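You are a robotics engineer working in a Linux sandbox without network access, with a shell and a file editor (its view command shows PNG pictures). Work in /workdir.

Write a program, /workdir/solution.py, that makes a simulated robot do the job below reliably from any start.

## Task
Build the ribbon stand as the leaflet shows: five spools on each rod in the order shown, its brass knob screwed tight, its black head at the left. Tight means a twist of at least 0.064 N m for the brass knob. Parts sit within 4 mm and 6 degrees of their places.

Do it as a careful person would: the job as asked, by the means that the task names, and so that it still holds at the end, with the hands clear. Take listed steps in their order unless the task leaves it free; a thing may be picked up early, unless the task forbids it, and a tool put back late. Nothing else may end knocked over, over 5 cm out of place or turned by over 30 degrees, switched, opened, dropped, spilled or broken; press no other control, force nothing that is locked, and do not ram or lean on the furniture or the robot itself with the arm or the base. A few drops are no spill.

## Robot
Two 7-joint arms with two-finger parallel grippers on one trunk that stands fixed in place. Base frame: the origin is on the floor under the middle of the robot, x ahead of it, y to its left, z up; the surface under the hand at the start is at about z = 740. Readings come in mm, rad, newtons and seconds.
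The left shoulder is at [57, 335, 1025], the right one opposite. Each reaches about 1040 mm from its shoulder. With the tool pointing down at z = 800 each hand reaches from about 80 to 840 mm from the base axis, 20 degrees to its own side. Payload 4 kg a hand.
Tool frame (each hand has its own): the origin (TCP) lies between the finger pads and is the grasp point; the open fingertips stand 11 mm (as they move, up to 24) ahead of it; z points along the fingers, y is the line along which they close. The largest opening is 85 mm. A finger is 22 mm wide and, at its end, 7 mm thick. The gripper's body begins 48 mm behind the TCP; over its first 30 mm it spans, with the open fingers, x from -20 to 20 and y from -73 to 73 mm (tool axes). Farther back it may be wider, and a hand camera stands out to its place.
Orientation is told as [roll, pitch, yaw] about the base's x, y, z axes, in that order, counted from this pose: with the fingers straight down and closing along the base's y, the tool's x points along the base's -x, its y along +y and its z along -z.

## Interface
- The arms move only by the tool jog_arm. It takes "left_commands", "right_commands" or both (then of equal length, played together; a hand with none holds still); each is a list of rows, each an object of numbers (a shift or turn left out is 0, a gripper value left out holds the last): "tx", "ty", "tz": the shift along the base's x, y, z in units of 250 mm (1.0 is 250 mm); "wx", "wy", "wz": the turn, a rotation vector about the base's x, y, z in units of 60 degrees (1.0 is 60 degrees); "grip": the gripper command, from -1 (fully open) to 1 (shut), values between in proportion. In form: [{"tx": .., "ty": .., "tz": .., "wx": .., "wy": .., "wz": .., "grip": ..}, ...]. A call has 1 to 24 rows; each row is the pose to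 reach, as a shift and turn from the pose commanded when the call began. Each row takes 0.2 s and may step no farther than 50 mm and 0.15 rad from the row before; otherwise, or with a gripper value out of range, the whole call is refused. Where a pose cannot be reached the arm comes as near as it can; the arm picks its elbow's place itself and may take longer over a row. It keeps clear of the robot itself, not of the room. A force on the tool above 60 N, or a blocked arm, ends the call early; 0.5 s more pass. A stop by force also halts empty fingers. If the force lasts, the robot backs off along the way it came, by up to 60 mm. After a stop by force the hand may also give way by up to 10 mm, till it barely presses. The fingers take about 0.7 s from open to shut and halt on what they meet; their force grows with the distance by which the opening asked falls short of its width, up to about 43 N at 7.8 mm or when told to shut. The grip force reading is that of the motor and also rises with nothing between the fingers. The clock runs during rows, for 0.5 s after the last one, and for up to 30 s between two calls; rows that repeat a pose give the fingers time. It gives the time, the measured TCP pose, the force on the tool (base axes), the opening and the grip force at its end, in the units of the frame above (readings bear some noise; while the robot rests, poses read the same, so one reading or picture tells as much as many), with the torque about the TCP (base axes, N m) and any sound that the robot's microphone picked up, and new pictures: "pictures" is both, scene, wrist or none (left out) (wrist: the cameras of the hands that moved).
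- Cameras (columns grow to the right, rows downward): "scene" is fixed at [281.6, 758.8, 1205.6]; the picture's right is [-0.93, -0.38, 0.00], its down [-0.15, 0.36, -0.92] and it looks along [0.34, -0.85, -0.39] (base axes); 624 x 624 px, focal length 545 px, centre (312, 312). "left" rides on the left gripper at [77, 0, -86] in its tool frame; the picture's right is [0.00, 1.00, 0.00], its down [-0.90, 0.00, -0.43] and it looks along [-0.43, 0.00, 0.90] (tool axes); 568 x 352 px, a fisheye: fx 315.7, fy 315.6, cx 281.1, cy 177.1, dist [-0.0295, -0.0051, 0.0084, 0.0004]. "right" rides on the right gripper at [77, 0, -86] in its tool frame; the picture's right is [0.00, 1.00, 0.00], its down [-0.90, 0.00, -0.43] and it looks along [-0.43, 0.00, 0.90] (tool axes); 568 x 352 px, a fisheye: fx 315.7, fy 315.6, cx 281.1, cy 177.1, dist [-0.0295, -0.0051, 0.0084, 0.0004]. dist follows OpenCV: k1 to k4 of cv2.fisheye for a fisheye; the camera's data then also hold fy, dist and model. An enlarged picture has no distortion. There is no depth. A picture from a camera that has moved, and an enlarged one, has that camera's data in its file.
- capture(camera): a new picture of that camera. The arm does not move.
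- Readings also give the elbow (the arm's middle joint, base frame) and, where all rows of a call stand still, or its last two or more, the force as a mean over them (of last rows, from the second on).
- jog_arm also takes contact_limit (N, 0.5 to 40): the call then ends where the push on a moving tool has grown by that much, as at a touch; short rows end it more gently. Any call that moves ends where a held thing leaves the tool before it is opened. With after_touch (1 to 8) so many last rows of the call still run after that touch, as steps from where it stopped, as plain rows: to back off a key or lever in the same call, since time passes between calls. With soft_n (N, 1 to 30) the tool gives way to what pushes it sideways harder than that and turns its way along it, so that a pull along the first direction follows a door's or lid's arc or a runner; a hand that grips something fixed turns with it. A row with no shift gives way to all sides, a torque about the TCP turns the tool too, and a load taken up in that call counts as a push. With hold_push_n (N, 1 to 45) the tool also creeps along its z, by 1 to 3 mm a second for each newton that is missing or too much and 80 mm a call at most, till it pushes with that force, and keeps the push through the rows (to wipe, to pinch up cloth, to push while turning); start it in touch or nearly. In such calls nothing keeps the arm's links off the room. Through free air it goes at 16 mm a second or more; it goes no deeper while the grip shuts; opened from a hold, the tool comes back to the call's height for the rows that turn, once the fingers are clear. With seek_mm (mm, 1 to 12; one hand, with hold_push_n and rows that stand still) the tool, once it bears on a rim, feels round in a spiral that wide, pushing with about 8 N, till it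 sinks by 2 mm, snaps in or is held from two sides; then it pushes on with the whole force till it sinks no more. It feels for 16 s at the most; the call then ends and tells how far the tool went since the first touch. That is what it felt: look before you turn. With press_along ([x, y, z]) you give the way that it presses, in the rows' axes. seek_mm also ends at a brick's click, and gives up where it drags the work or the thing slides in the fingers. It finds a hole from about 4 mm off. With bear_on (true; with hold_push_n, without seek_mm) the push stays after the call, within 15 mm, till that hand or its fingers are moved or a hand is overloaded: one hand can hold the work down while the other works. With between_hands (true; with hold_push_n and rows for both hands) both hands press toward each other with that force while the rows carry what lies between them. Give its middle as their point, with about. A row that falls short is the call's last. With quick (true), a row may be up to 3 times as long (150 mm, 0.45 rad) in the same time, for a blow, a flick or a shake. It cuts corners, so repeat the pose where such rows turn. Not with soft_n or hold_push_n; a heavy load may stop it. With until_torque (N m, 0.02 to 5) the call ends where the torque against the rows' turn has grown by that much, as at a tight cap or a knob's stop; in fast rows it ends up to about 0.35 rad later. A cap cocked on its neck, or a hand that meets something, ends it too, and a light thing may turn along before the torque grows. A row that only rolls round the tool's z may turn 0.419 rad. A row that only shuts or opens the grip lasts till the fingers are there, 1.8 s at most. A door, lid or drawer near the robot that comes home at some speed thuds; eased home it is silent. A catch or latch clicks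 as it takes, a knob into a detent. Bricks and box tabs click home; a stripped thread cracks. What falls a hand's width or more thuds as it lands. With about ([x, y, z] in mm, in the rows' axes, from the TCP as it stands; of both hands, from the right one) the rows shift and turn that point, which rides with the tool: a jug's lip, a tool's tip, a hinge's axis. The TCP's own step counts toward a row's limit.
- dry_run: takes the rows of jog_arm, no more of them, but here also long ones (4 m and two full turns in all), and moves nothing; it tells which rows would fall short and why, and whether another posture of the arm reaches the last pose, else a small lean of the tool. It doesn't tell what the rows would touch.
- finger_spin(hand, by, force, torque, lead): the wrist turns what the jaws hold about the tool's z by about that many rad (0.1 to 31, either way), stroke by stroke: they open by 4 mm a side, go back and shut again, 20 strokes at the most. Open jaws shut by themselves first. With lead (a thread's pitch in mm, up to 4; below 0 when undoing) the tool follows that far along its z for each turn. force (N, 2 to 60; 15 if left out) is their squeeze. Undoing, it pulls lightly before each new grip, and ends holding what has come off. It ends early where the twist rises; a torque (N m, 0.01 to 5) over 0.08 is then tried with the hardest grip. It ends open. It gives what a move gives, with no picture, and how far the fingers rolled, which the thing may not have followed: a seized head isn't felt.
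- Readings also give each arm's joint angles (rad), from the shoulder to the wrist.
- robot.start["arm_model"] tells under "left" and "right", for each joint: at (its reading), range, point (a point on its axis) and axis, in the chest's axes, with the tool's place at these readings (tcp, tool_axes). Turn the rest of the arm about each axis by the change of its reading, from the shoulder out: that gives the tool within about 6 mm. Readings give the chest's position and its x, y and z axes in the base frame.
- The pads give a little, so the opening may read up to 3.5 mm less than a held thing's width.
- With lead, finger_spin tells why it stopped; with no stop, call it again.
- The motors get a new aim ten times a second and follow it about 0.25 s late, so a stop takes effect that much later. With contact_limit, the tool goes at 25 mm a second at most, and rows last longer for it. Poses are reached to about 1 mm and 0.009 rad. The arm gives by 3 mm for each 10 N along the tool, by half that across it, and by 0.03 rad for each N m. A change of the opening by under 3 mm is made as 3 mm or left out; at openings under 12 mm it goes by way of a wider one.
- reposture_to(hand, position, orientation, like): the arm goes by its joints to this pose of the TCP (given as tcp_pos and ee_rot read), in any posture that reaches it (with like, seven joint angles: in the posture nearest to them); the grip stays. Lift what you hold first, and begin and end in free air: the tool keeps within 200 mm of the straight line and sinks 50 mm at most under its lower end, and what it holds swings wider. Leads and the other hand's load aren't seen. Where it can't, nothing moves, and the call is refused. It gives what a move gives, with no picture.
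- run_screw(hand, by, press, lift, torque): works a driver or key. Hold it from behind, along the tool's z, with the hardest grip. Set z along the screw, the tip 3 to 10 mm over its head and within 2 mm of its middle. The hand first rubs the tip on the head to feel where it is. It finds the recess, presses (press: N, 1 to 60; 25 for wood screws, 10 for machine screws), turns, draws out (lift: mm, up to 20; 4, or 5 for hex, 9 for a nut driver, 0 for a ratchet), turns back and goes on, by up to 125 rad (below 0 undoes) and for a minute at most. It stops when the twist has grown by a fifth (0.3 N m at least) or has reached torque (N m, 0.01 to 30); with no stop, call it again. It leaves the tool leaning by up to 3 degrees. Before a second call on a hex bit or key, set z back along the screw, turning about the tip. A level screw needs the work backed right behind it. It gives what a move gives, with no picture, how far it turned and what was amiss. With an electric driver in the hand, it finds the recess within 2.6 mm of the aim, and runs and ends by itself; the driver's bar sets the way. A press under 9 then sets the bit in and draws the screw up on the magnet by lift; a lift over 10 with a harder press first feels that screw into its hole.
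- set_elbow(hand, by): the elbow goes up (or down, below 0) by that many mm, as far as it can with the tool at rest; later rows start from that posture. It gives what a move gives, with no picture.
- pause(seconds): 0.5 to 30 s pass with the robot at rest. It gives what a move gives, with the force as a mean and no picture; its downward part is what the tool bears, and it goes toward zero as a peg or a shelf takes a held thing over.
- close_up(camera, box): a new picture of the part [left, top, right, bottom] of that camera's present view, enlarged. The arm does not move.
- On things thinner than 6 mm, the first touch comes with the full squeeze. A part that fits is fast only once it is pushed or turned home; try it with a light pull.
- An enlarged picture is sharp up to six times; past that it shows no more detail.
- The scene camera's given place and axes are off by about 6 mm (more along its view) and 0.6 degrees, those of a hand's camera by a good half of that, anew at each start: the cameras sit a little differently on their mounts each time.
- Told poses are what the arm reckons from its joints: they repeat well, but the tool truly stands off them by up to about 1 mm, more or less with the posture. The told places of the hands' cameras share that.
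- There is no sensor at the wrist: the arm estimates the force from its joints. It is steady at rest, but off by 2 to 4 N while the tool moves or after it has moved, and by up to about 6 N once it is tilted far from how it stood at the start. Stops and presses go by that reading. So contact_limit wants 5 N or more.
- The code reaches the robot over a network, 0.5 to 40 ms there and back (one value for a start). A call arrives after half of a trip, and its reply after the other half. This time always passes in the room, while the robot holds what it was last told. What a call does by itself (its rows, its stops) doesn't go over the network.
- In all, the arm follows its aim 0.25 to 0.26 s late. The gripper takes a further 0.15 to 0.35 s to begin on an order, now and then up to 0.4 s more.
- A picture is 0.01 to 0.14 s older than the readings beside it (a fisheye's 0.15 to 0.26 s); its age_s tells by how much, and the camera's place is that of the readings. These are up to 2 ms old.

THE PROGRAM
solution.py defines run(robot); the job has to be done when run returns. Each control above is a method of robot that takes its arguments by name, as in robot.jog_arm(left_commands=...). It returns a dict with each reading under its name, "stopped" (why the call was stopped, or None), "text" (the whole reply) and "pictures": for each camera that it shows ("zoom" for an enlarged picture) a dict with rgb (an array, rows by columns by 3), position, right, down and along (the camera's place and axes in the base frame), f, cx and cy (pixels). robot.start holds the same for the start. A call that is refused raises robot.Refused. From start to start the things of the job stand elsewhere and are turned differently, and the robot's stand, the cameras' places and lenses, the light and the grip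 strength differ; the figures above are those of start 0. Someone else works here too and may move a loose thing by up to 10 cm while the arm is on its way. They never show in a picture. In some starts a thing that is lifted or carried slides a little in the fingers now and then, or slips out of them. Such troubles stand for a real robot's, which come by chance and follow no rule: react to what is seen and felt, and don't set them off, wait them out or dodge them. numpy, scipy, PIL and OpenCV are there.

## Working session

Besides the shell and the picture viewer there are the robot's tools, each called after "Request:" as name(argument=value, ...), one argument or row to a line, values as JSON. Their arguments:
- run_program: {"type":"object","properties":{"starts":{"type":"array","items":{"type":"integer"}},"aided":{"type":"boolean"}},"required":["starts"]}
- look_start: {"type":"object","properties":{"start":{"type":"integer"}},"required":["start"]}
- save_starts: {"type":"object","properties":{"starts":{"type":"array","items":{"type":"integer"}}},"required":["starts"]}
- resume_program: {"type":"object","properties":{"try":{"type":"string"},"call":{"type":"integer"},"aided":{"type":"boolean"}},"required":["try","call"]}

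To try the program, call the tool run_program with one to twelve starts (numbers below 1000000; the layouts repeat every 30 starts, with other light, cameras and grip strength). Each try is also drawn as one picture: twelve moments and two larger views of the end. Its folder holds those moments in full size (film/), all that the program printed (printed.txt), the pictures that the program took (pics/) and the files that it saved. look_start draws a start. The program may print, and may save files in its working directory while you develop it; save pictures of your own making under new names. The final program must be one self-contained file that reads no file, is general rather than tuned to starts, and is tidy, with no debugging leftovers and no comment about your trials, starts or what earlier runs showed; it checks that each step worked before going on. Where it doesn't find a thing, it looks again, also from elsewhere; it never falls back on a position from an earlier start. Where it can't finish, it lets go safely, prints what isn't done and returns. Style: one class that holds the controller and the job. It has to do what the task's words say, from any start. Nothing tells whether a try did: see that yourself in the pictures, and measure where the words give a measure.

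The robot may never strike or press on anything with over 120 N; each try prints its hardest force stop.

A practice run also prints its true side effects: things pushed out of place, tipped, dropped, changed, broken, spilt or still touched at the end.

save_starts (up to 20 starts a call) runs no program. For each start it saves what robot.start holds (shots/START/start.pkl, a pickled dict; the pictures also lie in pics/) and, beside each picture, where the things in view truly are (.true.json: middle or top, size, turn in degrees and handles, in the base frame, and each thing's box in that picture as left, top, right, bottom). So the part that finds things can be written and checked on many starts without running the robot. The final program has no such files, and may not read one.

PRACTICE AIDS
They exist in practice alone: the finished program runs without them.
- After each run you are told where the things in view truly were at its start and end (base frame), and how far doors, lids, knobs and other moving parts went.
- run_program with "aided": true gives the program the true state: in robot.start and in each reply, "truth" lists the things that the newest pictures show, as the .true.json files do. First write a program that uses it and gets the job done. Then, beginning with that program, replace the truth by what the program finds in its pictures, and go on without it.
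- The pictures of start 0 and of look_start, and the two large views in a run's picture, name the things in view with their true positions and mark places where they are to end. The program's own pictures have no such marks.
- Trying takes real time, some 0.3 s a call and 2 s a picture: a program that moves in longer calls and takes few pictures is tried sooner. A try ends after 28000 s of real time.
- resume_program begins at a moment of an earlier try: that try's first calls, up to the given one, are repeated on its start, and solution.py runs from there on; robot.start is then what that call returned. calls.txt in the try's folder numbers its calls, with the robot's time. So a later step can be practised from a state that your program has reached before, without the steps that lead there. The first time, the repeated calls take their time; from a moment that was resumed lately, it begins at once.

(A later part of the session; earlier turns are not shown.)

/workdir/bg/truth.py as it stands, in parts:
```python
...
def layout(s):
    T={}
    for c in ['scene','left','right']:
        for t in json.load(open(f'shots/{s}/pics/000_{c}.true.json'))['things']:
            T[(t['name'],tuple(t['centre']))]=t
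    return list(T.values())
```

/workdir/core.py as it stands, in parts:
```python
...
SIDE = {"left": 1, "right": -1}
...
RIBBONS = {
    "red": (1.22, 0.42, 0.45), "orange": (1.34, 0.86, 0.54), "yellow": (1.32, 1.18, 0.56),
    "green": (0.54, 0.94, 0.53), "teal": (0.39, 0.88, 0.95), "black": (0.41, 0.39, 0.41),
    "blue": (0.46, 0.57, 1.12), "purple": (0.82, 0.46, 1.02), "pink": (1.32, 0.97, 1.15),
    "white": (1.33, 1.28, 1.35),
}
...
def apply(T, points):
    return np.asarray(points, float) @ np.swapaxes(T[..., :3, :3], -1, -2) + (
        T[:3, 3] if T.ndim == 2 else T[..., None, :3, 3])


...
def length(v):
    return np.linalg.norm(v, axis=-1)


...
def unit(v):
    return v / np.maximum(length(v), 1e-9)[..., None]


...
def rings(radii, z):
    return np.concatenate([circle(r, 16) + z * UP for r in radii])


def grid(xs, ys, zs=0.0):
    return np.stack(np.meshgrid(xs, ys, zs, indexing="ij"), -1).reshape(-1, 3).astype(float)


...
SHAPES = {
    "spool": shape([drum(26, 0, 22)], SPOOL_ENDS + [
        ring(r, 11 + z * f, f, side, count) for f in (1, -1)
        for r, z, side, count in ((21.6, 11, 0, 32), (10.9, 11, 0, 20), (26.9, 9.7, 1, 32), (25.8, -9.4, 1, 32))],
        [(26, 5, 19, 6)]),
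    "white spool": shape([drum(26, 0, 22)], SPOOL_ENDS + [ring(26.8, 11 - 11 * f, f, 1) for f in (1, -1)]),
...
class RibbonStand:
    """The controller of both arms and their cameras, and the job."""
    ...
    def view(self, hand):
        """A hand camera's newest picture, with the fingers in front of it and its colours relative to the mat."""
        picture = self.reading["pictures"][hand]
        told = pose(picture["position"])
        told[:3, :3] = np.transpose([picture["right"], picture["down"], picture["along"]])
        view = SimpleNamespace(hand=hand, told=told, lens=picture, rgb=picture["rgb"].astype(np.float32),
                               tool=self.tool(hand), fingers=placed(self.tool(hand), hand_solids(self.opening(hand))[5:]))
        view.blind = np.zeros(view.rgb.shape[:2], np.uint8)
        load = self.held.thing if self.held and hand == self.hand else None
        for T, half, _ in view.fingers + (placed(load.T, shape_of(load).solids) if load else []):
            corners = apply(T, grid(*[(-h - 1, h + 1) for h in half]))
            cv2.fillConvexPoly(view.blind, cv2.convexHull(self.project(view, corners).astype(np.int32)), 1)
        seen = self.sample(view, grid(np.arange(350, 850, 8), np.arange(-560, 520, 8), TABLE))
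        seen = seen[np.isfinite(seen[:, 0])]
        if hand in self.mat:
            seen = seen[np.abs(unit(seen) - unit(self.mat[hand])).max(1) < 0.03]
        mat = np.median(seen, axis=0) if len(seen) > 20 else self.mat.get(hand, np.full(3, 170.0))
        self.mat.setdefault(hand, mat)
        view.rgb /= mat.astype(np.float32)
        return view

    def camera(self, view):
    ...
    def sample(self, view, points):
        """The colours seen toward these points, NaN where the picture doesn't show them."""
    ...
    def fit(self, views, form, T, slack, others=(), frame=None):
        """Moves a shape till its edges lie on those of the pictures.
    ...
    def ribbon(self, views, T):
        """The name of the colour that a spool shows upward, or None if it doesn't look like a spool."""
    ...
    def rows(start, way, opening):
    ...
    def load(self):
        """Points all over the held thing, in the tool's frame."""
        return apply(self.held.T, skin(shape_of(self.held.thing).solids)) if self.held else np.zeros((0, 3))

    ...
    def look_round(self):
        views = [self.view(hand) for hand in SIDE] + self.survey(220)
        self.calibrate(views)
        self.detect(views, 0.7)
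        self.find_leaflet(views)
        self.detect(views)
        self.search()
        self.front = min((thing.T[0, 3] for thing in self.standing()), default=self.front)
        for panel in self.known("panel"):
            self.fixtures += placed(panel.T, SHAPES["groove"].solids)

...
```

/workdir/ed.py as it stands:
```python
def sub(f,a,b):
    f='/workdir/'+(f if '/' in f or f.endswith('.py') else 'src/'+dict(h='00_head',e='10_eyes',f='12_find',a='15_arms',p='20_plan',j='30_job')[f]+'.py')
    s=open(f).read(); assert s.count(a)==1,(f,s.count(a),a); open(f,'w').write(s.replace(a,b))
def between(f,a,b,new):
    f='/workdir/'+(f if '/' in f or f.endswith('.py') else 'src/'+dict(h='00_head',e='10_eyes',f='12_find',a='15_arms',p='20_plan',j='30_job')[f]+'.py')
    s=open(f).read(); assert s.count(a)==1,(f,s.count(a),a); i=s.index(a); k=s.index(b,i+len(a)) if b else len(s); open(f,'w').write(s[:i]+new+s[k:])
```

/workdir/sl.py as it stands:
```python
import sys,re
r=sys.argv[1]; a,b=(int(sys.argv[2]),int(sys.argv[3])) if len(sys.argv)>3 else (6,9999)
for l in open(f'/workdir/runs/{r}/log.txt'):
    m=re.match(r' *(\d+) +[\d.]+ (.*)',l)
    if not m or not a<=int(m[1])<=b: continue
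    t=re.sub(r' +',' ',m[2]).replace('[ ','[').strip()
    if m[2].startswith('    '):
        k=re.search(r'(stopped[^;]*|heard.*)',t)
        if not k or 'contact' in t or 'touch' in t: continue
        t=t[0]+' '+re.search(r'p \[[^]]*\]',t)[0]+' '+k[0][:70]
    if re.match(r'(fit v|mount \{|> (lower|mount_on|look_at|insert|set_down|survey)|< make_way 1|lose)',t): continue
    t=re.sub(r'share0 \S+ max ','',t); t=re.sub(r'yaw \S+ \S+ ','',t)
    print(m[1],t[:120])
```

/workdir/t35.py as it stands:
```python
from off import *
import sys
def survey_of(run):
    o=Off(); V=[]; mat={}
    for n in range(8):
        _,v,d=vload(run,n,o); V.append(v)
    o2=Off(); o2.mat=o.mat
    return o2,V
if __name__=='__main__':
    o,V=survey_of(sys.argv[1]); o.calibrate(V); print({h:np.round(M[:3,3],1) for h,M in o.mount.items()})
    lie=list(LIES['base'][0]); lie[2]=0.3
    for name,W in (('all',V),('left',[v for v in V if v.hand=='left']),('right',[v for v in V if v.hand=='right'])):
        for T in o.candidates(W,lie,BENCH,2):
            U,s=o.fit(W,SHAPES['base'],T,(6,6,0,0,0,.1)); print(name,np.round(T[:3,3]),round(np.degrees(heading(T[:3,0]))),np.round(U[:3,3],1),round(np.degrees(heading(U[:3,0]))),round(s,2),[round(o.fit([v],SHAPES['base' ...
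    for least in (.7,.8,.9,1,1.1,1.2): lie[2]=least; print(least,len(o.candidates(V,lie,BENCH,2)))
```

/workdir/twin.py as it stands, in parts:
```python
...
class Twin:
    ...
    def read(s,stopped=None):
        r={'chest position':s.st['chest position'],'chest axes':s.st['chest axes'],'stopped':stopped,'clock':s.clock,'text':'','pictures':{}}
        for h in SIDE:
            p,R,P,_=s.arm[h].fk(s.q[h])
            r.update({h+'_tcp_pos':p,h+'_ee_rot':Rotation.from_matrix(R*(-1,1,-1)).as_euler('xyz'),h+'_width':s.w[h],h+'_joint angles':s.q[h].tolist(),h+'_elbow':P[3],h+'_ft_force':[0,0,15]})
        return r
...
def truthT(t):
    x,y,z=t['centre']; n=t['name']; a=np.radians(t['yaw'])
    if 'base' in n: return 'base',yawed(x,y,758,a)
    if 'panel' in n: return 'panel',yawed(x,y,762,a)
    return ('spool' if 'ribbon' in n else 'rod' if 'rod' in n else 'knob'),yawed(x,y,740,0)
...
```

View /workdir/v/a.png

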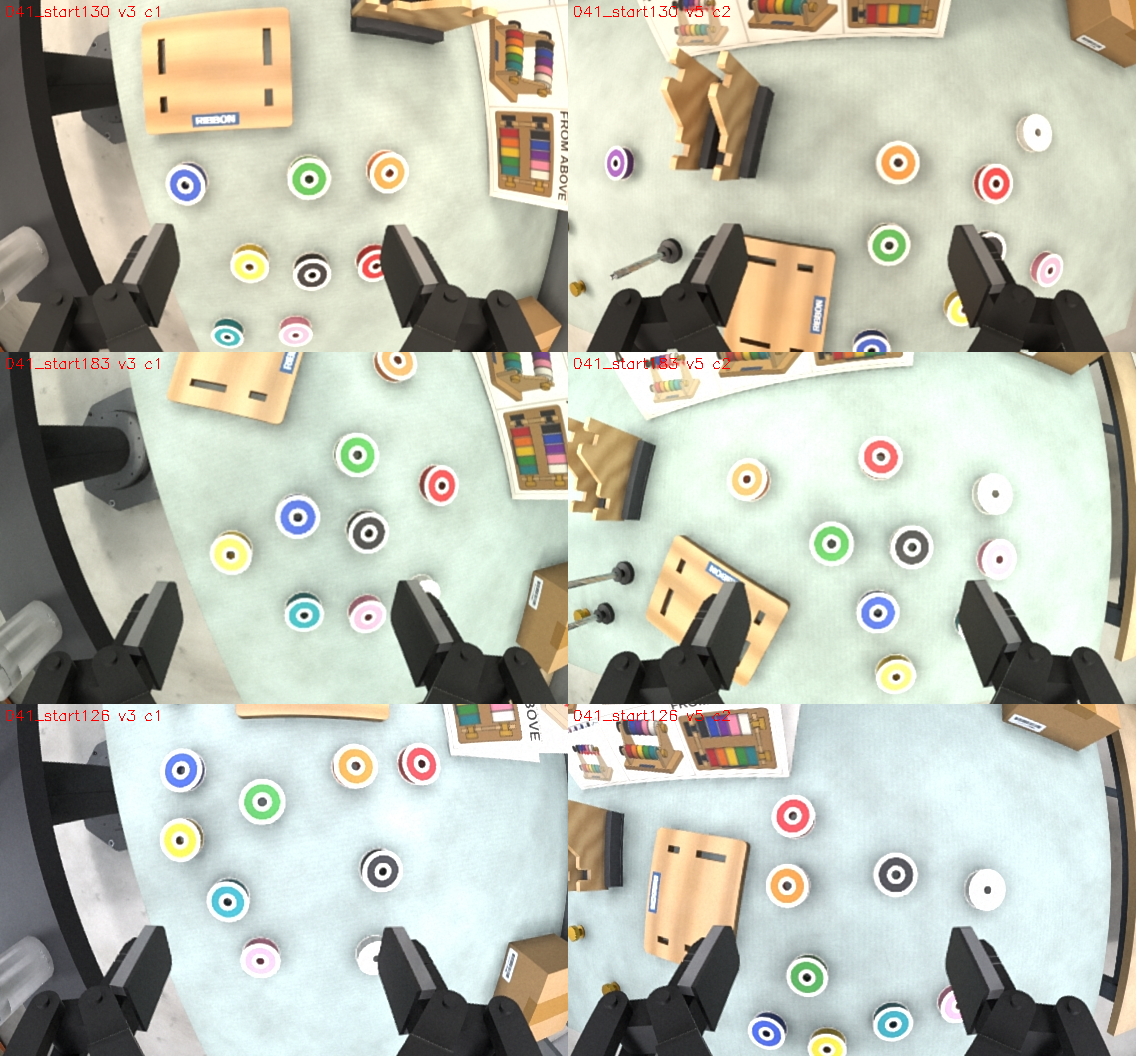

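```bash
cd /workdir && sed -i 's/self.detect(views, 0.7)$/self.detect(views, 0.75)/' src/30_job.py && cat > /tmp/e.py <<'E'
from ed import *
sub('e','''        view.rgb /= mat.astype(np.float32)
''','''        view.rgb /= mat.astype(np.float32)
        view.ceiling = 255 / mat
''')
E
PYTHONPATH=. python3 /tmp/e.py; cat > t37.py <<'E'
"""collects ribbon colours with labels"""
from t35 import *
import glob
D=[]
def collect(tag,o,V,n):
    for t in layout(n%30):
        if 'ribbon' not in t['name']: continue
        T=truthT(t)[1]; name=t['name'].split()[0]; rows=[]
        for v in V:
            if not np.isfinite(o.sample(v,apply(T,rings([14,18],22)))[:,0]).sum()>8: continue
            U,s=o.fit([v],SHAPES['white spool' if name=='white' else 'spool'],T,(7,7,0,0,0,0))
            if not s>0.4: continue
            rows.append(dict(ring=o.sample(v,apply(U,rings([14,18],22))),rims=o.sample(v,apply(U,rings([8.4,24],22))),top=v.ceiling,dist=length(U[:3,3]-v.told[:3,3]),hand=v.hand))
        if rows: D.append((tag,name,rows))
if sys.argv[1]=='0':
    runs={}
    for d in sorted(glob.glob('runs/0*')):
        if int(d[5:8])>=25 and glob.glob(d+'/v009.pkl') and pickle.load(open(d+'/v000.pkl','rb'))['call']==0: runs[int(d.split('start')[1])]=d[5:]
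    for n,r in runs.items():
        o,V=survey_of(r); o.mount=pickle.load(open(f'runs/{r}/v009.pkl','rb'))['mount']; collect(n,o,V,n)
else:
    for d in glob.glob('shots/*'):
        n=int(d.split('/')[1]); o=RibbonStand(SimpleNamespace(start=pickle.load(open(d+'/start.pkl','rb')))); collect(-n,o,[o.view(h) for h in SIDE],n)
pickle.dump(D,open('col%s.pkl'%sys.argv[1],'wb')); print(len(D))
E
export OMP_NUM_THREADS=1 OPENBLAS_NUM_THREADS=1; python3 build.py; (timeout 560 python3 t37.py 0 & sleep 1; timeout 560 python3 t37.py 1; wait)
cat > t38.py <<'E'
import pickle,numpy as np
from core import *
np.set_printoptions(precision=2,suppress=True,linewidth=200)
D=pickle.load(open('col0.pkl','rb'))+pickle.load(open('col1.pkl','rb'))
for name in RIBBONS:
    R=[(np.nanmedian(r['ring'],0),r['top'],np.nanmedian(r['rims'],0)) for t,n,rows in D if n==name for r in rows if r['dist']<480]
    A=np.array([a for a,t,m in R if (a<0.97*t).all()]); M=np.array([m for a,t,m in R])
    print(name,len(R),len(A),'med',np.median(A,0),'gain pct',np.percentile(A.mean(1)/np.median(A.mean(1)),[1,10,90,99]),'chroma sd',unit(A).std(0)*100,'rims min',np.percentile(M.min(1),[0.5,5]),np.percentile(M.min(1)/M.max(1),[0.5,5]))
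E
python3 t38.py
```

```text
1133
560
red 131 124 med [1.19 0.39 0.42] gain pct [0.89 0.95 1.04 1.07] chroma sd [1.21 1.75 1.74] rims min [1.   1.08] [0.84 0.86]
orange 179 91 med [1.36 0.82 0.47] gain pct [0.91 0.96 1.03 1.07] chroma sd [2.53 2.08 3.74] rims min [0.99 1.09] [0.84 0.86]
yellow 279 111 med [1.36 1.16 0.5 ] gain pct [0.92 0.97 1.04 1.08] chroma sd [1.95 0.73 3.68] rims min [1.   1.08] [0.83 0.85]
green 287 286 med [0.53 0.92 0.51] gain pct [0.9  0.94 1.07 1.12] chroma sd [1.2  1.01 0.86] rims min [1.01 1.09] [0.9  0.91]
teal 161 161 med [0.38 0.84 0.92] gain pct [0.93 0.96 1.07 1.11] chroma sd [1.57 0.29 0.43] rims min [1.   1.11] [0.87 0.92]
black 246 246 med [0.4  0.37 0.39] gain pct [0.86 0.91 1.12 1.22] chroma sd [0.82 0.26 0.81] rims min [1.01 1.1 ] [0.89 0.9 ]
blue 312 307 med [0.45 0.54 1.08] gain pct [0.91 0.94 1.06 1.11] chroma sd [1.23 0.7  0.82] rims min [1.02 1.11] [0.88 0.9 ]
purple 185 183 med [0.82 0.43 0.99] gain pct [0.89 0.95 1.06 1.14] chroma sd [0.49 1.7  1.04] rims min [1.  1.1] [0.87 0.88]
pink 145 64 med [1.38 0.94 1.13] gain pct [0.95 0.97 1.04 1.07] chroma sd [2.44 1.8  1.41] rims min [1.04 1.13] [0.87 0.88]
white 81 15 med [1.42 1.32 1.36] gain pct [0.92 0.93 1.07 1.07] chroma sd [1.28 0.28 1.45] rims min [1.03 1.09] [0.89 0.9 ]
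```

```bash
cd /workdir && cat > t38.py <<'E'
import pickle,numpy as np,warnings
from core import *
warnings.simplefilter('ignore')
np.set_printoptions(precision=2,suppress=True,linewidth=200)
D=pickle.load(open('col0.pkl','rb'))+pickle.load(open('col1.pkl','rb'))
names=list(RIBBONS)
NEW=dict(red=(1.19,.39,.42),orange=(1.38,.83,.48),yellow=(1.38,1.16,.51),green=(.53,.92,.51),teal=(.38,.84,.92),black=(.4,.37,.39),blue=(.45,.54,1.08),purple=(.82,.43,.99),pink=(1.4,.94,1.14),white=(1.45,1.35,1.4))
def old(rows):
    ring=np.nanmedian(np.concatenate([r['ring'] for r in rows]),0); rims=np.nanmedian(np.concatenate([r['rims'] for r in rows]),0); sh=np.array(list(RIBBONS.values()))
    return 3*length(unit(sh)-unit(ring))+0.5*np.abs(sh.mean(1)/1.3-ring.mean()/rims.mean())
def new(rows,G=np.arange(.8,1.21,.05),k=0.1):
    sh=np.array(list(NEW.values())); m=0; w=0
    for r in rows:
        n=np.isfinite(r['ring'][:,0]).sum(); c=np.nanmedian(r['ring'],0)
        e=np.minimum(sh[:,None]*G[:,None],r['top']); m=m+n*(length(e-c)+k*abs(G-1)).min(1); w+=n
    return m/w
for label,f in (('old',old),('new',new),('new k.3',lambda r:new(r,k=.3)),('new wide',lambda r:new(r,np.arange(.7,1.31,.05),.3)),('nogain',lambda r:new(r,np.ones(1)))):
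  for mode in('pooled','single'):
    out=[]
    for tag,name,rows in D:
        for rr in ([rows] if mode=='pooled' else [[r] for r in rows]):
            m=f(rr); i=names.index(name); j=min((k for k in range(10) if k!=i),key=lambda k:m[k]); out.append((round(float((m[j]-m[i])/(m[j]+m[i])),2),tag,name,names[j],round(float(m[i]),2)))
    out.sort(); print(label,mode,len(out),'wrong',sum(o[0]<=0 for o in out),'own miss pct',np.percentile([o[4] for o in out],[50,99,100]),[o[:4] for o in out[:7]])
E
python3 t38.py
```

```text
old pooled 1693 wrong 44 own miss pct [0.08 0.61 1.28] [(-0.59, -124, 'red', 'pink'), (-0.57, -210, 'red', 'pink'), (-0.47, -19, 'red', 'pink'), (-0.44, -217, 'red', 'pink'), (-0.39, -183, 'pink', 'white'), (-0.37, -124, 'pink', 'white'), (-0.33, -124, 'purple', 'pink')]
old single 4160 wrong 141 own miss pct [nan nan nan] [(-0.75, 73, 'purple', 'pink'), (-0.68, 66, 'red', 'pink'), (-0.65, -193, 'purple', 'pink'), (-0.62, 64, 'purple', 'pink'), (-0.61, -17, 'purple', 'white'), (-0.52, 34, 'purple', 'pink'), (-0.52, 126, 'orange', 'yellow')]
new pooled 1693 wrong 20 own miss pct [nan nan nan] [(-0.62, -217, 'red', 'pink'), (-0.6, -124, 'red', 'pink'), (-0.48, -19, 'red', 'pink'), (-0.24, -95, 'red', 'pink'), (-0.16, -122, 'red', 'pink'), (-0.09, -109, 'red', 'orange'), (-0.04, -139, 'red', 'orange')]
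new single 4160 wrong 63 own miss pct [nan nan nan] [(-0.73, -17, 'purple', 'white'), (-0.62, -217, 'red', 'pink'), (-0.6, -124, 'red', 'pink'), (-0.24, 71, 'red', 'pink'), (-0.23, 66, 'black', 'pink'), (-0.2, 73, 'red', 'pink'), (-0.16, 73, 'purple', 'pink')]
new k.3 pooled 1693 wrong 17 own miss pct [nan nan nan] [(-0.6, -217, 'red', 'pink'), (-0.53, -124, 'red', 'pink'), (-0.41, -19, 'red', 'pink'), (-0.18, -95, 'red', 'pink'), (-0.1, -122, 'red', 'pink'), (-0.07, -19, 'black', 'green'), (-0.03, -109, 'red', 'orange')]
new k.3 single 4160 wrong 60 own miss pct [nan nan nan] [(-0.68, -17, 'purple', 'white'), (-0.6, -217, 'red', 'pink'), (-0.53, -124, 'red', 'pink'), (-0.38, 19, 'red', 'pink'), (-0.35, 43, 'red', 'pink'), (-0.35, 64, 'purple', 'pink'), (-0.25, 66, 'red', 'pink')]
new wide pooled 1693 wrong 19 own miss pct [nan nan nan] [(-0.59, -217, 'red', 'pink'), (-0.51, -124, 'red', 'pink'), (-0.41, -19, 'red', 'pink'), (-0.23, -95, 'red', 'pink'), (-0.16, -109, 'red', 'pink'), (-0.15, -122, 'red', 'pink'), (-0.03, -139, 'red', 'pink')]
new wide single 4160 wrong 63 own miss pct [nan nan nan] [(-0.66, -17, 'purple', 'white'), (-0.59, -217, 'red', 'pink'), (-0.57, -185, 'black', 'white'), (-0.38, 19, 'red', 'pink'), (-0.38, 64, 'purple', 'pink'), (-0.35, 43, 'red', 'pink'), (-0.33, 66, 'red', 'pink')]
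nogain pooled 1693 wrong 13 own miss pct [nan nan nan] [(-0.49, -217, 'red', 'pink'), (-0.16, -19, 'red', 'orange'), (-0.15, -19, 'black', 'green'), (-0.11, -128, 'white', 'pink'), (-0.08, -210, 'red', 'pink'), (-0.08, -95, 'red', 'orange'), (-0.04, -122, 'red', 'orange')]
nogain single 4160 wrong 56 own miss pct [nan nan nan] [(-0.6, -17, 'purple', 'pink'), (-0.49, -217, 'red', 'pink'), (-0.32, -185, 'black', 'purple'), (-0.29, 66, 'orange', 'white'), (-0.27, -217, 'orange', 'pink'), (-0.27, 31, 'pink', 'white'), (-0.26, 66, 'black', 'orange')]
```

```bash
cd /workdir && python3 - <<'E'
exec(open('t38.py').read().split('for label')[0])
def new(rows,G=np.arange(.8,1.21,.05),k=0.3,p=2):
    sh=np.array(list(NEW.values())); m=0; w=0
    for r in rows:
        n=np.isfinite(r['ring'][:,0]).sum()
        if not n: continue
        n=n/r['dist']**p; c=np.nanmedian(r['ring'],0)
        e=np.minimum(sh[:,None]*G[:,None],r['top']); m=m+n*(length(e-c)+k*abs(G-1)).min(1); w+=n
    return m/w
for label,f in (('old',old),('new p0',lambda r:new(r,p=0)),('new p2',new),('new p4',lambda r:new(r,p=4)),('k.6 p4',lambda r:new(r,k=.6,p=4)),('nogain',lambda r:new(r,np.ones(1),p=4))):
  for mode in('pooled','single'):
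    out=[]
    for tag,name,rows in D:
        for rr in ([rows]*(tag>0) if mode=='pooled' else [[r] for r in rows if r['dist']<450 and np.isfinite(r['ring'][:,0]).sum()>20]):
            m=f(rr); i=names.index(name); j=min((k for k in range(10) if k!=i),key=lambda k:m[k]); out.append((round(float((m[j]-m[i])/(m[j]+m[i])),2),tag,name,names[j],round(float(m[i]),2)))
    out.sort(); print(label,mode,len(out),'wrong',sum(o[0]<=0 for o in out),'own miss pct',np.percentile([o[4] for o in out],[50,99,100]),[o[:4] for o in out[:6]])
E
```

```text
old pooled 550 wrong 1 own miss pct [0.08 0.33 0.36] [(-0.28, 130, 'pink', 'white'), (0.03, 66, 'orange', 'yellow'), (0.03, 126, 'pink', 'white'), (0.06, 31, 'pink', 'white'), (0.06, 183, 'pink', 'white'), (0.1, 183, 'orange', 'yellow')]
old single 1423 wrong 6 own miss pct [0.07 0.39 0.48] [(-0.52, 126, 'orange', 'yellow'), (-0.5, -126, 'orange', 'yellow'), (-0.09, 183, 'orange', 'yellow'), (-0.06, 199, 'purple', 'pink'), (-0.01, 65, 'pink', 'white'), (-0.01, 126, 'pink', 'white')]
new p0 pooled 550 wrong 0 own miss pct [0.05 0.16 0.18] [(0.21, 199, 'yellow', 'orange'), (0.25, 61, 'pink', 'white'), (0.25, 183, 'orange', 'yellow'), (0.27, 61, 'orange', 'yellow'), (0.27, 183, 'yellow', 'orange'), (0.28, 199, 'orange', 'yellow')]
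new p0 single 1423 wrong 0 own miss pct [0.04 0.15 0.2 ] [(0.18, -131, 'yellow', 'orange'), (0.19, 61, 'orange', 'yellow'), (0.22, 19, 'yellow', 'orange'), (0.22, 199, 'yellow', 'orange'), (0.23, 45, 'yellow', 'orange'), (0.24, 61, 'orange', 'yellow')]
new p2 pooled 550 wrong 0 own miss pct [0.04 0.13 0.17] [(0.21, 199, 'yellow', 'orange'), (0.25, 61, 'pink', 'white'), (0.26, 61, 'orange', 'yellow'), (0.26, 183, 'orange', 'yellow'), (0.29, 14, 'yellow', 'orange'), (0.3, 45, 'yellow', 'orange')]
new p2 single 1423 wrong 0 own miss pct [0.04 0.15 0.2 ] [(0.18, -131, 'yellow', 'orange'), (0.19, 61, 'orange', 'yellow'), (0.22, 19, 'yellow', 'orange'), (0.22, 199, 'yellow', 'orange'), (0.23, 45, 'yellow', 'orange'), (0.24, 61, 'orange', 'yellow')]
new p4 pooled 550 wrong 0 own miss pct [0.04 0.13 0.17] [(0.21, 199, 'yellow', 'orange'), (0.25, 61, 'orange', 'yellow'), (0.25, 61, 'pink', 'white'), (0.27, 183, 'orange', 'yellow'), (0.29, 14, 'yellow', 'orange'), (0.31, 45, 'yellow', 'orange')]
new p4 single 1423 wrong 0 own miss pct [0.04 0.15 0.2 ] [(0.18, -131, 'yellow', 'orange'), (0.19, 61, 'orange', 'yellow'), (0.22, 19, 'yellow', 'orange'), (0.22, 199, 'yellow', 'orange'), (0.23, 45, 'yellow', 'orange'), (0.24, 61, 'orange', 'yellow')]
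k.6 p4 pooled 550 wrong 0 own miss pct [0.05 0.14 0.19] [(0.25, 183, 'orange', 'yellow'), (0.25, 199, 'yellow', 'orange'), (0.26, 61, 'orange', 'yellow'), (0.28, 61, 'pink', 'white'), (0.29, 14, 'yellow', 'orange'), (0.32, 45, 'yellow', 'orange')]
k.6 p4 single 1423 wrong 0 own miss pct [0.04 0.16 0.21] [(0.12, 61, 'orange', 'yellow'), (0.19, 60, 'pink', 'white'), (0.2, 183, 'orange', 'yellow'), (0.21, 19, 'yellow', 'orange'), (0.25, 11, 'yellow', 'orange'), (0.26, -131, 'yellow', 'orange')]
nogain pooled 550 wrong 0 own miss pct [0.06 0.16 0.2 ] [(0.22, 70, 'white', 'pink'), (0.28, 183, 'orange', 'yellow'), (0.3, 31, 'pink', 'white'), (0.31, 61, 'orange', 'yellow'), (0.33, 199, 'yellow', 'orange'), (0.38, 14, 'yellow', 'orange')]
nogain single 1423 wrong 0 own miss pct [0.05 0.17 0.23] [(0.05, 60, 'pink', 'white'), (0.12, 61, 'orange', 'yellow'), (0.19, 62, 'yellow', 'orange'), (0.19, 183, 'orange', 'yellow'), (0.21, 11, 'yellow', 'orange'), (0.27, 32, 'yellow', 'orange')]
```

```bash
cd /workdir && python3 - <<'E'
exec(open('t38.py').read().split('for label')[0])
for name in ('orange','yellow','pink','white'):
    R=np.array([np.r_[255/r['top'].mean(),np.nanmedian(r['ring'],0),np.nanmedian(r['ring'],0)*255/r['top'],t] for t,n,rows in D if n==name for r in rows if r['dist']<450 and np.isfinite(r['ring'][:,0]).sum()>20])
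    print(name)
    for a,b in ((90,160),(160,175),(175,190),(190,205),(205,220),(220,235),(235,256)):
        S=R[(R[:,0]>=a)&(R[:,0]<b)]
        if len(S): print('  ',a,len(S),np.median(S[:,1:4],0),S[:,1:4].std(0),np.median(S[:,4:7],0).round())
    for t in (61,199,14): print('   ',t,R[R[:,7]==t][:2,:7].tolist() and R[R[:,7]==t][0,:7])
E
```

```text
orange
   90 3 [1.44 0.79 0.4 ] [0.02 0.02 0.01] [216. 130.  67.]
   160 25 [1.43 0.81 0.42] [0.06 0.03 0.05] [232. 141.  72.]
   175 40 [1.35 0.82 0.47] [0.05 0.05 0.06] [241. 156.  85.]
   190 32 [1.31 0.82 0.48] [0.05 0.04 0.06] [251. 165.  91.]
   205 24 [1.21 0.83 0.52] [0.05 0.03 0.05] [251. 181. 110.]
   220 5 [1.17 0.83 0.52] [0.03 0.05 0.08] [252. 195. 116.]
   235 3 [1.01 0.86 0.48] [0.05 0.03 0.02] [250. 218. 121.]
    61 [175.12   1.35   0.94   0.65 241.4  173.32 106.69]
    199 [218.17   1.2    0.86   0.59 252.56 196.78 128.24]
    14 [218.61   1.13   0.84   0.54 250.23 189.84 113.94]
yellow
   90 6 [1.41 1.17 0.48] [0.07 0.06 0.08] [215. 188.  76.]
   160 40 [1.41 1.17 0.46] [0.06 0.03 0.06] [231. 206.  76.]
   175 46 [1.34 1.16 0.51] [0.05 0.03 0.06] [243. 221.  93.]
   190 69 [1.29 1.16 0.53] [0.05 0.04 0.07] [253. 236. 103.]
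   205 38 [1.24 1.14 0.57] [0.05 0.02 0.06] [254. 250. 117.]
   220 11 [1.15 1.09 0.57] [0.06 0.03 0.04] [254. 254. 125.]
   235 4 [1.07 1.02 0.48] [0.05 0.02 0.06] [254. 254. 120.]
    61 [188.18   1.24   1.1    0.56 237.3  219.05  98.12]
    199 [203.74   1.23   1.15   0.67 242.47 243.39 134.82]
    14 [207.13   1.21   1.18   0.72 254.21 253.7  141.73]
pink
   90 1 [1.45 0.92 1.11] [0. 0. 0.] [220. 145. 161.]
   160 12 [1.44 0.94 1.13] [0.04 0.02 0.03] [232. 165. 191.]
   175 15 [1.35 0.93 1.11] [0.04 0.03 0.03] [242. 179. 201.]
   190 23 [1.29 0.93 1.11] [0.05 0.04 0.04] [253. 192. 218.]
   205 11 [1.27 0.92 1.09] [0.06 0.05 0.04] [252. 202. 233.]
   220 1 [1.18 0.98 1.12] [0. 0. 0.] [253. 224. 254.]
   235 1 [1.12 0.94 1.03] [0. 0. 0.] [253. 229. 253.]
    61 []
    199 []
    14 [214.68   1.16   0.96   1.14 252.18 212.76 233.06]
white
   90 1 [1.55 1.43 1.43] [0. 0. 0.] [233. 225. 224.]
   160 7 [1.48 1.36 1.39] [0.04 0.03 0.05] [235. 244. 244.]
   175 5 [1.37 1.3  1.35] [0.05 0.03 0.03] [240. 247. 240.]
   190 12 [1.29 1.23 1.29] [0.05 0.02 0.03] [255. 255. 255.]
   205 4 [1.21 1.15 1.22] [0.05 0.01 0.03] [254. 255. 254.]
   220 1 [1.21 1.09 1.11] [0. 0. 0.] [255. 254. 255.]
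    61 []
    199 []
    14 [214.68   1.17   1.15   1.24 254.94 255.   255.  ]
```

```bash
cd /workdir && python3 - <<'E'
exec(open('t38.py').read().split('for label')[0])
NEW.update(orange=(1.45,.82,.48),yellow=(1.45,1.17,.51),pink=(1.45,.93,1.12),white=(1.55,1.43,1.43))
def new(rows,G=np.arange(.8,1.21,.05),k=0.3,q=80,W=np.ones(3)):
    sh=np.array(list(NEW.values())); m=0; w=0
    for r in rows:
        n=np.isfinite(r['ring'][:,0]).sum()
        if not n: continue
        c=np.nanmedian(r['ring'],0); top=np.nanpercentile(np.r_[r['rims'],r['ring']],q,axis=0)
        e=np.minimum(sh[:,None]*G[:,None],top); m=m+n*(length((e-c)*W)+k*abs(G-1)).min(1); w+=n
    return m/w
def pooled(rows,G=np.arange(.8,1.21,.05),k=0.3,q=90,W=np.ones(3)):
    return new([dict(ring=np.concatenate([r['ring'] for r in rows]),rims=np.concatenate([r['rims'] for r in rows]))],G,k,q,W)
W=np.array([1,1,.6])
for label,f in (('q80',new),('q90',lambda r:new(r,q=90)),('q90 k.6',lambda r:new(r,q=90,k=.6)),('pool',pooled),('pool k.6',lambda r:pooled(r,k=.6)),('pool W',lambda r:pooled(r,k=.6,W=W)),('pool nogain',lambda r:pooled(r,np.ones(1))),('pool nogain W',lambda r:pooled(r,np.ones(1),W=W))):
  for mode in('pooled','single'):
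    out=[]
    for tag,name,rows in D:
        for rr in ([rows]*(tag>0) if mode=='pooled' else [[r] for r in rows if r['dist']<450 and np.isfinite(r['ring'][:,0]).sum()>20]):
            m=f(rr); i=names.index(name); j=min((k for k in range(10) if k!=i),key=lambda k:m[k]); out.append((round(float((m[j]-m[i])/(m[j]+m[i])),2),tag,name,names[j],round(float(m[i]),2)))
    out.sort(); print(label,mode,'wrong',sum(o[0]<=0 for o in out),np.percentile([o[4] for o in out],[50,99,100]),[o[:4] for o in out[:4]])
E
```

```text
q80 pooled wrong 0 [0.05 0.16 0.18] [(0.26, 199, 'yellow', 'orange'), (0.29, 66, 'red', 'orange'), (0.29, 183, 'orange', 'yellow'), (0.3, 66, 'orange', 'yellow')]
q80 single wrong 0 [0.04 0.13 0.17] [(0.25, 19, 'yellow', 'orange'), (0.25, 61, 'orange', 'yellow'), (0.27, 183, 'orange', 'yellow'), (0.3, -131, 'yellow', 'orange')]
q90 pooled wrong 0 [0.05 0.16 0.18] [(0.25, 199, 'yellow', 'orange'), (0.28, 183, 'orange', 'yellow'), (0.29, 66, 'red', 'orange'), (0.29, 183, 'yellow', 'orange')]
q90 single wrong 0 [0.04 0.13 0.17] [(0.24, 61, 'orange', 'yellow'), (0.25, 19, 'yellow', 'orange'), (0.27, 183, 'orange', 'yellow'), (0.3, -131, 'yellow', 'orange')]
q90 k.6 pooled wrong 0 [0.06 0.17 0.2 ] [(0.26, 199, 'yellow', 'orange'), (0.28, 183, 'orange', 'yellow'), (0.28, 199, 'orange', 'yellow'), (0.29, 66, 'orange', 'yellow')]
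q90 k.6 single wrong 0 [0.04 0.15 0.21] [(0.16, 61, 'orange', 'yellow'), (0.18, 60, 'pink', 'white'), (0.2, 183, 'orange', 'yellow'), (0.23, 19, 'yellow', 'orange')]
pool pooled wrong 0 [0.04 0.17 0.2 ] [(0.03, 126, 'orange', 'yellow'), (0.04, 126, 'white', 'pink'), (0.11, 183, 'orange', 'yellow'), (0.12, 130, 'yellow', 'orange')]
pool single wrong 0 [0.04 0.13 0.17] [(0.24, 61, 'orange', 'yellow'), (0.25, 19, 'yellow', 'orange'), (0.27, 183, 'orange', 'yellow'), (0.3, -131, 'yellow', 'orange')]
pool k.6 pooled wrong 0 [0.05 0.18 0.21] [(0.09, 126, 'orange', 'yellow'), (0.1, 126, 'white', 'pink'), (0.13, 47, 'white', 'pink'), (0.19, 65, 'white', 'pink')]
pool k.6 single wrong 0 [0.04 0.15 0.21] [(0.16, 61, 'orange', 'yellow'), (0.18, 60, 'pink', 'white'), (0.2, 183, 'orange', 'yellow'), (0.23, 19, 'yellow', 'orange')]
pool W pooled wrong 0 [0.04 0.17 0.21] [(0.08, 126, 'orange', 'yellow'), (0.11, 126, 'white', 'pink'), (0.15, 183, 'orange', 'yellow'), (0.19, 47, 'white', 'pink')]
pool W single wrong 0 [0.04 0.12 0.17] [(0.18, 60, 'pink', 'white'), (0.19, 61, 'orange', 'yellow'), (0.27, 199, 'purple', 'pink'), (0.32, 183, 'orange', 'yellow')]
pool nogain pooled wrong 2 [0.05 0.21 0.35] [(-0.07, 19, 'white', 'pink'), (-0.01, 6, 'white', 'pink'), (0.04, 64, 'white', 'pink'), (0.06, 126, 'yellow', 'orange')]
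pool nogain single wrong 1 [0.05 0.17 0.22] [(-0.02, 60, 'pink', 'white'), (0.12, 61, 'orange', 'yellow'), (0.18, 183, 'orange', 'yellow'), (0.21, 11, 'yellow', 'orange')]
pool nogain W pooled wrong 1 [0.04 0.2  0.32] [(-0.02, 19, 'white', 'pink'), (0.04, 6, 'white', 'pink'), (0.06, 126, 'yellow', 'orange'), (0.08, 64, 'white', 'pink')]
pool nogain W single wrong 0 [0.04 0.14 0.21] [(0.02, 60, 'pink', 'white'), (0.2, 61, 'orange', 'yellow'), (0.27, 199, 'purple', 'pink'), (0.31, 0, 'pink', 'white')]
```

```bash
cd /workdir && cat > /tmp/e.py <<'E'
from ed import *
between('h','# Colours of the ribbons','''

# ---- Poses''','''# Colours of the ribbons, as multiples of the mat's red, green and blue.
RIBBONS = {
    "red": (1.19, 0.39, 0.42), "orange": (1.45, 0.82, 0.48), "yellow": (1.45, 1.17, 0.51),
    "green": (0.53, 0.92, 0.51), "teal": (0.38, 0.84, 0.92), "black": (0.40, 0.37, 0.39),
    "blue": (0.45, 0.54, 1.08), "purple": (0.82, 0.43, 0.99), "pink": (1.45, 0.93, 1.12),
    "white": (1.55, 1.43, 1.43),
}
''')
between('f','''    def ribbon(self, views, T):''','''    def shows_hole''','''    def ribbon(self, views, T):
        """The name of the colour that a spool shows upward, or None if it doesn't look like a spool.

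        The cameras cut off what is brighter than the white rims, so the known colours are cut off alike.
        """
        def colours(view, points):
            seen = self.sample(view, apply(T, points))
            return seen[np.isfinite(seen[:, 0])]

        side = 26 * T[2, :3] + grid([-3, 0, 3], [-3, 0, 3], [8, 11, 14])
        seen = [(colours(view, rings([14, 18], 22)), colours(view, rings([8.4, 24], 22))) if T[2, 2] > 0.5
                else (colours(view, side), view.ceiling[None]) for view in views]
        seen = [(band, rims) for band, rims in seen if len(band) and len(rims)]
        if sum(len(band) for band, _ in seen) < 10:
            return None
        white = np.median(np.concatenate([rims for _, rims in seen]), axis=0)
        if white.min() < 0.75 or white.min() < 0.72 * white.max():
            return None
        gains, misses = np.linspace(0.8, 1.2, 9), 0
        for band, rims in seen:
            shades = np.minimum(np.array(list(RIBBONS.values()))[:, None] * gains[:, None], np.percentile(rims, 65, axis=0))
            misses += len(band) * (length(shades - np.median(band, axis=0)) + 0.3 * np.abs(gains - 1)).min(1)
        return list(RIBBONS)[misses.argmin()]

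''')
E
PYTHONPATH=. python3 /tmp/e.py; python3 sl.py 041_start130 0 175 | cut -c1-150 | head -90; grep " mount " runs/041_start130/log.txt
```

```text
4 detect [('base', [496, -118, 758], 1.0), ('panel', [737, -87, 762], 1.0), ('rod', [405, 90, 740], 1.0), ('knob', [460, 2
4 detect [('panel', [749, -28, 762], 1.0), ('pink', None, None)]
9 detect [('pink', None, None)]
14 detect [('pink', None, None)]
19 detect [('pink', None, None)]
24 detect [('pink', None, None)]
24 > take panel right cost 1.43 tilt 30
27 confirm v32 panel +0 0.99 [-0.7 0.1 0. ] TRUTH [0. 0.5 0.5] tilt 0.0 0
33 refit v33 panel 0.2 0.95 [0.1 -0.2 0.1] [0 1 0] TRUTH [0.3 -0.9 0.1] tilt 0.3 0
33 confirm v33 base +0 0.98 [0.1 -0.6 0. ] TRUTH [0.6 -0.2 0. ] tilt 0.0 0
36 r p [432 -95 863] stopped in row 4 (right hand): the force on the tool changed by as muc
36 < lower 13.2
37 refit v34 panel 0.4 0.94 [0.3 -0. 0.2] [0 -2 0] TRUTH [-0.4 -0.3 0. ] tilt 0.1 0
38 SETBACK the panel's tabs don't go into their slots
41 refit v35 panel 0.5 0.99 [-0.3 -0.4 -0.1] [0 -3 0] TRUTH [-0.8 0.2 -0.5] tilt 0.4 0
44 < lower 0.2
46 confirm v36 panel +0 0.89 [0.5 0.3 0. ] TRUTH [-0.5 0.7 0.5] tilt 0.0 0
52 detect [('pink', None, None)]
57 detect [('pink', None, None)]
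57 > take panel right cost 1.23 tilt 30
59 confirm v49 panel +0 0.96 [0.1 0.2 0. ] TRUTH [-0.5 0.9 0.5] tilt 0.0 0
65 refit v50 panel 0.3 0.87 [-0.1 0. 0.3] [0 1 0] TRUTH [0.4 -0.7 -0.3] tilt 0.2 0
65 confirm v50 base +0 0.97 [-0.1 0.1 0. ] TRUTH [0.5 -0.1 0. ] tilt 0.0 0
68 < lower 1.1
70 confirm v51 panel +0 0.71 [-0.6 -0.3 0. ] TRUTH [-0.5 -0.6 1.5] tilt 0.0 0
76 detect [('pink', None, None)]
81 detect [('pink', None, None)]
81 > take panel right cost 0.65 tilt 40
83 confirm v64 panel +0 0.86 [-0.7 0.6 0. ] TRUTH [-0.1 0.6 0.5] tilt 0.0 0
90 refit v65 panel 0.1 0.89 [-0. -0. 0.1] [0 1 0] TRUTH [-0.6 -0.5 -0.1] tilt 0.3 0
90 confirm v65 base +1 0.82 [0.6 0.1 0. ] TRUTH [1.1 0. 0. ] tilt 0.0 0
93 r p [566 -110 864] stopped in row 4 (right hand): the force on the tool changed by as muc
93 < lower 15.6
94 refit v66 panel 0.3 0.83 [0.3 0. 0. ] [0 1 0] TRUTH [0.3 -0.6 -0.8] tilt 0.3 0
95 SETBACK the panel's tabs don't go into their slots
98 refit v67 panel 0.5 0.97 [-0.4 -0.3 0. ] [0 0 0] TRUTH [-0.2 0.7 -0.4] tilt 0.2 0
101 < lower 0.2
103 confirm v68 panel +0 0.89 [0.1 0.9 0. ] TRUTH [-1. 0.5 0.5] tilt 0.0 0
110 detect [('pink', None, None)]
115 detect [('pink', None, None)]
115 > take panel right cost 0.65 tilt 40
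117 confirm v81 panel +0 0.92 [0.2 0.1 0. ] TRUTH [-0.8 0.6 0.5] tilt 0.0 0
124 refit v82 panel 0.2 0.90 [0. 0.1 0.2] [0 1 0] TRUTH [0.5 -0.1 0. ] tilt 0.0 0
124 confirm v82 base +1 0.81 [0.3 -0.2 0. ] TRUTH [1.4 -0.2 0. ] tilt 0.0 0
127 r p [567 -111 863] stopped in row 4 (right hand): the force on the tool changed by as muc
127 < lower 14.9
128 refit v83 panel 0.4 0.82 [0.4 0.1 0.1] [0 0 0] TRUTH [0. 0.5 -0.4] tilt 0.0 1
129 SETBACK the panel's tabs don't go into their slots
133 refit v84 panel 0.6 0.99 [-0.2 -0.5 0.1] [0 -1 0] TRUTH [0. 0.6 -0.8] tilt 0.3 1
136 < lower -0.1
138 confirm v85 panel +0 0.91 [-0.7 1.5 0. ] TRUTH [-0.5 1. 0.5] tilt 0.0 0
144 detect [('pink', None, None)]
149 detect [('pink', None, None)]
149 > take panel right cost 0.65 tilt 40
151 confirm v98 panel +0 0.89 [0. -0.1 0. ] TRUTH [-0.4 0.9 0.5] tilt 0.0 0
157 refit v99 panel 0.4 0.89 [-0.4 -0. -0.1] [0 2 0] TRUTH [0. -0.5 -0.4] tilt 0.1 0
157 confirm v99 base +1 0.82 [-0.5 0. 0. ] TRUTH [0.9 -0.2 0. ] tilt 0.0 0
160 r p [566 -112 864] stopped in row 4 (right hand): the force on the tool changed by as muc
160 < lower 15.3
161 refit v100 panel 0.4 0.87 [0. 0.1 0.4] [0 -2 0] TRUTH [0. 0.1 -1.2] tilt 0.1 1
162 SETBACK the panel's tabs don't go into their slots
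165 refit v101 panel 0.5 0.98 [0.3 -0.4 0.1] [0 -1 0] TRUTH [0.5 0.5 -1. ] tilt 0.3 1
168 < lower 0.4
170 confirm v102 panel +0 0.93 [-0.6 1. 0. ] TRUTH [-0. 0.9 0.5] tilt 0.0 0
   4   14.5 mount {'left': (array([ 2.2,  0.7, -2.3]), array([-2.6,  1.5,  6.1])), 'right': (array([-0.9,  1.6, -3.5]), array([ 0.8,  8.1, -4. ]))}
```

```bash
cd /workdir && grep -v "^ *[0-9]* *[0-9.]*     [lr] " runs/041_start130/log.txt | sed -n 14,48p | cut -c1-170
```

```text
   9   44.8 detect [('pink', None, None)]
  10   49.0 > survey 400
  14   58.0 detect [('pink', None, None)]
  15   62.1 > survey 220
  19   72.7 detect [('pink', None, None)]
  20   76.8 > survey 400
  24   85.8 detect [('pink', None, None)]
  24   85.8 > mount_on base panel . .
  24   85.8 > take panel right cost 1.43 tilt 30
  27   96.8   confirm v32 panel +0 share0 0.99 max 0.99 [-0.7  0.1  0. ] TRUTH [0.  0.5 0.5] yaw -101.5 -101.0 tilt 0.0 0
  33  110.0   refit v33 panel 0.2 share0 0.95 max 0.95 [ 0.1 -0.2  0.1] [0 1 0] TRUTH [ 0.3 -0.9  0.1] yaw -7.5 -8.0 tilt 0.3 0
  33  110.0   confirm v33 base +0 share0 0.98 max 0.98 [ 0.1 -0.6  0. ] TRUTH [ 0.6 -0.2  0. ] yaw -7.5 -7.0 tilt 0.0 0
  33  110.0 > insert .
  33  110.0 > lower . 21
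  36  113.2 < lower 13.2
  37  114.3   refit v34 panel 0.4 share0 0.94 max 0.94 [ 0.3 -0.   0.2] [ 0 -2  0] TRUTH [-0.4 -0.3  0. ] yaw -7.6 -7.0 tilt 0.1 0
  38  115.5 SETBACK the panel's tabs don't go into their slots
  38  115.5 > set_down .
  41  122.8   refit v35 panel 0.5 share0 0.99 max 0.99 [-0.3 -0.4 -0.1] [ 0 -3  0] TRUTH [-0.8  0.2 -0.5] yaw -101.5 -101.0 tilt 0.4 0
  41  122.8 > insert .
  41  122.8 > lower . 21
  44  126.1 < lower 0.2
  46  128.7   confirm v36 panel +0 share0 0.89 max 0.89 [0.5 0.3 0. ] TRUTH [-0.5  0.7  0.5] yaw -101.5 -102.0 tilt 0.0 0
  48  134.2 > survey 220
  52  145.7 detect [('pink', None, None)]
  53  149.8 > survey 400
  57  158.9 detect [('pink', None, None)]
  57  158.9 > mount_on base panel . .
  57  158.9 > take panel right cost 1.23 tilt 30
  59  165.9   confirm v49 panel +0 share0 0.96 max 0.96 [0.1 0.2 0. ] TRUTH [-0.5  0.9  0.5] yaw -101.5 -102.0 tilt 0.0 0
  65  178.9   refit v50 panel 0.3 share0 0.85 max 0.87 [-0.1  0.   0.3] [0 1 0] TRUTH [ 0.4 -0.7 -0.3] yaw -7.4 -7.0 tilt 0.2 0
  65  178.9   confirm v50 base +0 share0 0.97 max 0.97 [-0.1  0.1  0. ] TRUTH [ 0.5 -0.1  0. ] yaw -7.6 -8.0 tilt 0.0 0
  65  178.9 > insert .
  65  178.9 > lower . 21
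  68  182.6 < lower 1.1
```

```bash
cd /workdir && for r in 041_start66 041_start126 041_start199 041_start183 035_start60 035_start68 035_start72; do echo == $r; python3 sl.py $r | grep -B2 -A1 SETBACK | grep -v "pink\|^--" | cut -c1-130; done
```

```text
== 041_start66
75 refit v27 yellow 0.4 0.87 [0. -0.2 0.3] [0 0 0] TRUTH [-0.2 0.1 0.4] tilt 0.4 1
75 confirm v27 front rod +2 0.42
75 SETBACK the front rod isn't where it was
77 detect [('front rod', None, None)]
92 > take yellow left cost 1.43 tilt 42
95 confirm v38 yellow +0 0.42
95 SETBACK the yellow isn't where it was
98 detect [('yellow', None, None)]
126 refit v52 green 1.2 0.69 [0.5 -0.6 0.9] [0 1 0] TRUTH [-1.4 -0.2 -0. ] tilt 0.1 0
126 confirm v52 front rod +3 0.32
126 SETBACK the front rod isn't where it was
130 detect [('front rod', None, None)]
147 > take green left cost 1.38 tilt 42
149 confirm v63 green +0 0.39
149 SETBACK the green isn't where it was
157 detect [('green', None, None)]
169 refit v74 green 0.6 0.68 [-0.1 -0.4 0.4] [0 1 0] TRUTH [-1.9 0.2 -0.8] tilt 0.2 0
169 confirm v74 front rod +3 0.33
169 SETBACK the front rod isn't where it was
174 detect [('front rod', None, None)]
198 < lower -0.5
200 confirm v87 green +0 0.44
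200 SETBACK the green isn't where it was
209 detect [('green', None, None)]
== 041_start126
279 refit v72 white 1.3 0.85 [0.2 -0.2 -1.3] [0 1 0] TRUTH [0.4 -0. 1.5] tilt 0.4 0
279 confirm v72 rear rod +4 0.38
279 SETBACK the rear rod isn't where it was
281 detect [('rear rod', [442, 134, 740], 1.0)]
== 041_start199
300 refit v71 knob 0.5 0.90 [0.4 -0.2 -0.2] [0 2 0] TRUTH [-0.7 0.4 0.1] tilt 0.2 0
300 confirm v71 rear rod +5 0.42
300 SETBACK the rear rod isn't where it was
310 detect [('rear rod', None, None)]
== 041_start183
394 > take blue right cost 1.51 tilt 42
397 confirm v232 blue +0 0.06
397 SETBACK the blue isn't where it was
560 > release
== 035_start60
96 < lower 48.1
97 refit v28 green 0.3 0.99 [0.1 -0. -0.2] [0 1 0] TRUTH [-0.1 -0.4 1.7] tilt 0.2 0
98 SETBACK the green spool doesn't go down the rod
99 refit v29 green 0.3 0.95 [0.2 0.1 0.1] [0 0 0] TRUTH [0.3 0.3 2.3] tilt 0.0 0
== 035_start68
35 > take red right cost 1.48 tilt 42
41 confirm v14 red +0 0.00
41 SETBACK the red isn't where it was
46 detect [('red', [626, -372, 740], 1.0)]
195 > knob_height front rod .
197 confirm v45 front rod +6 0.18
197 SETBACK the front rod isn't where it was
206 detect [('front rod', None, None)]
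== 035_start72
43 confirm v16 red +0 0.97 [0.3 -0.7 0. ] TRUTH [0.3 -1.4 0. ] tilt 0.0 0
47 r p [564 -167 934] heard: thud | stopped in row 7 (right hand): the held thing left the t
47 SETBACK the red slipped out of the fingers
56 detect [('red', [589, -227, 740], 1.0)]
248 > take blue right cost 1.92 tilt 42
250 confirm v57 blue +0 0.02
250 SETBACK the blue isn't where it was
257 detect [('blue', [424, -200, 740], 1.0)]
```

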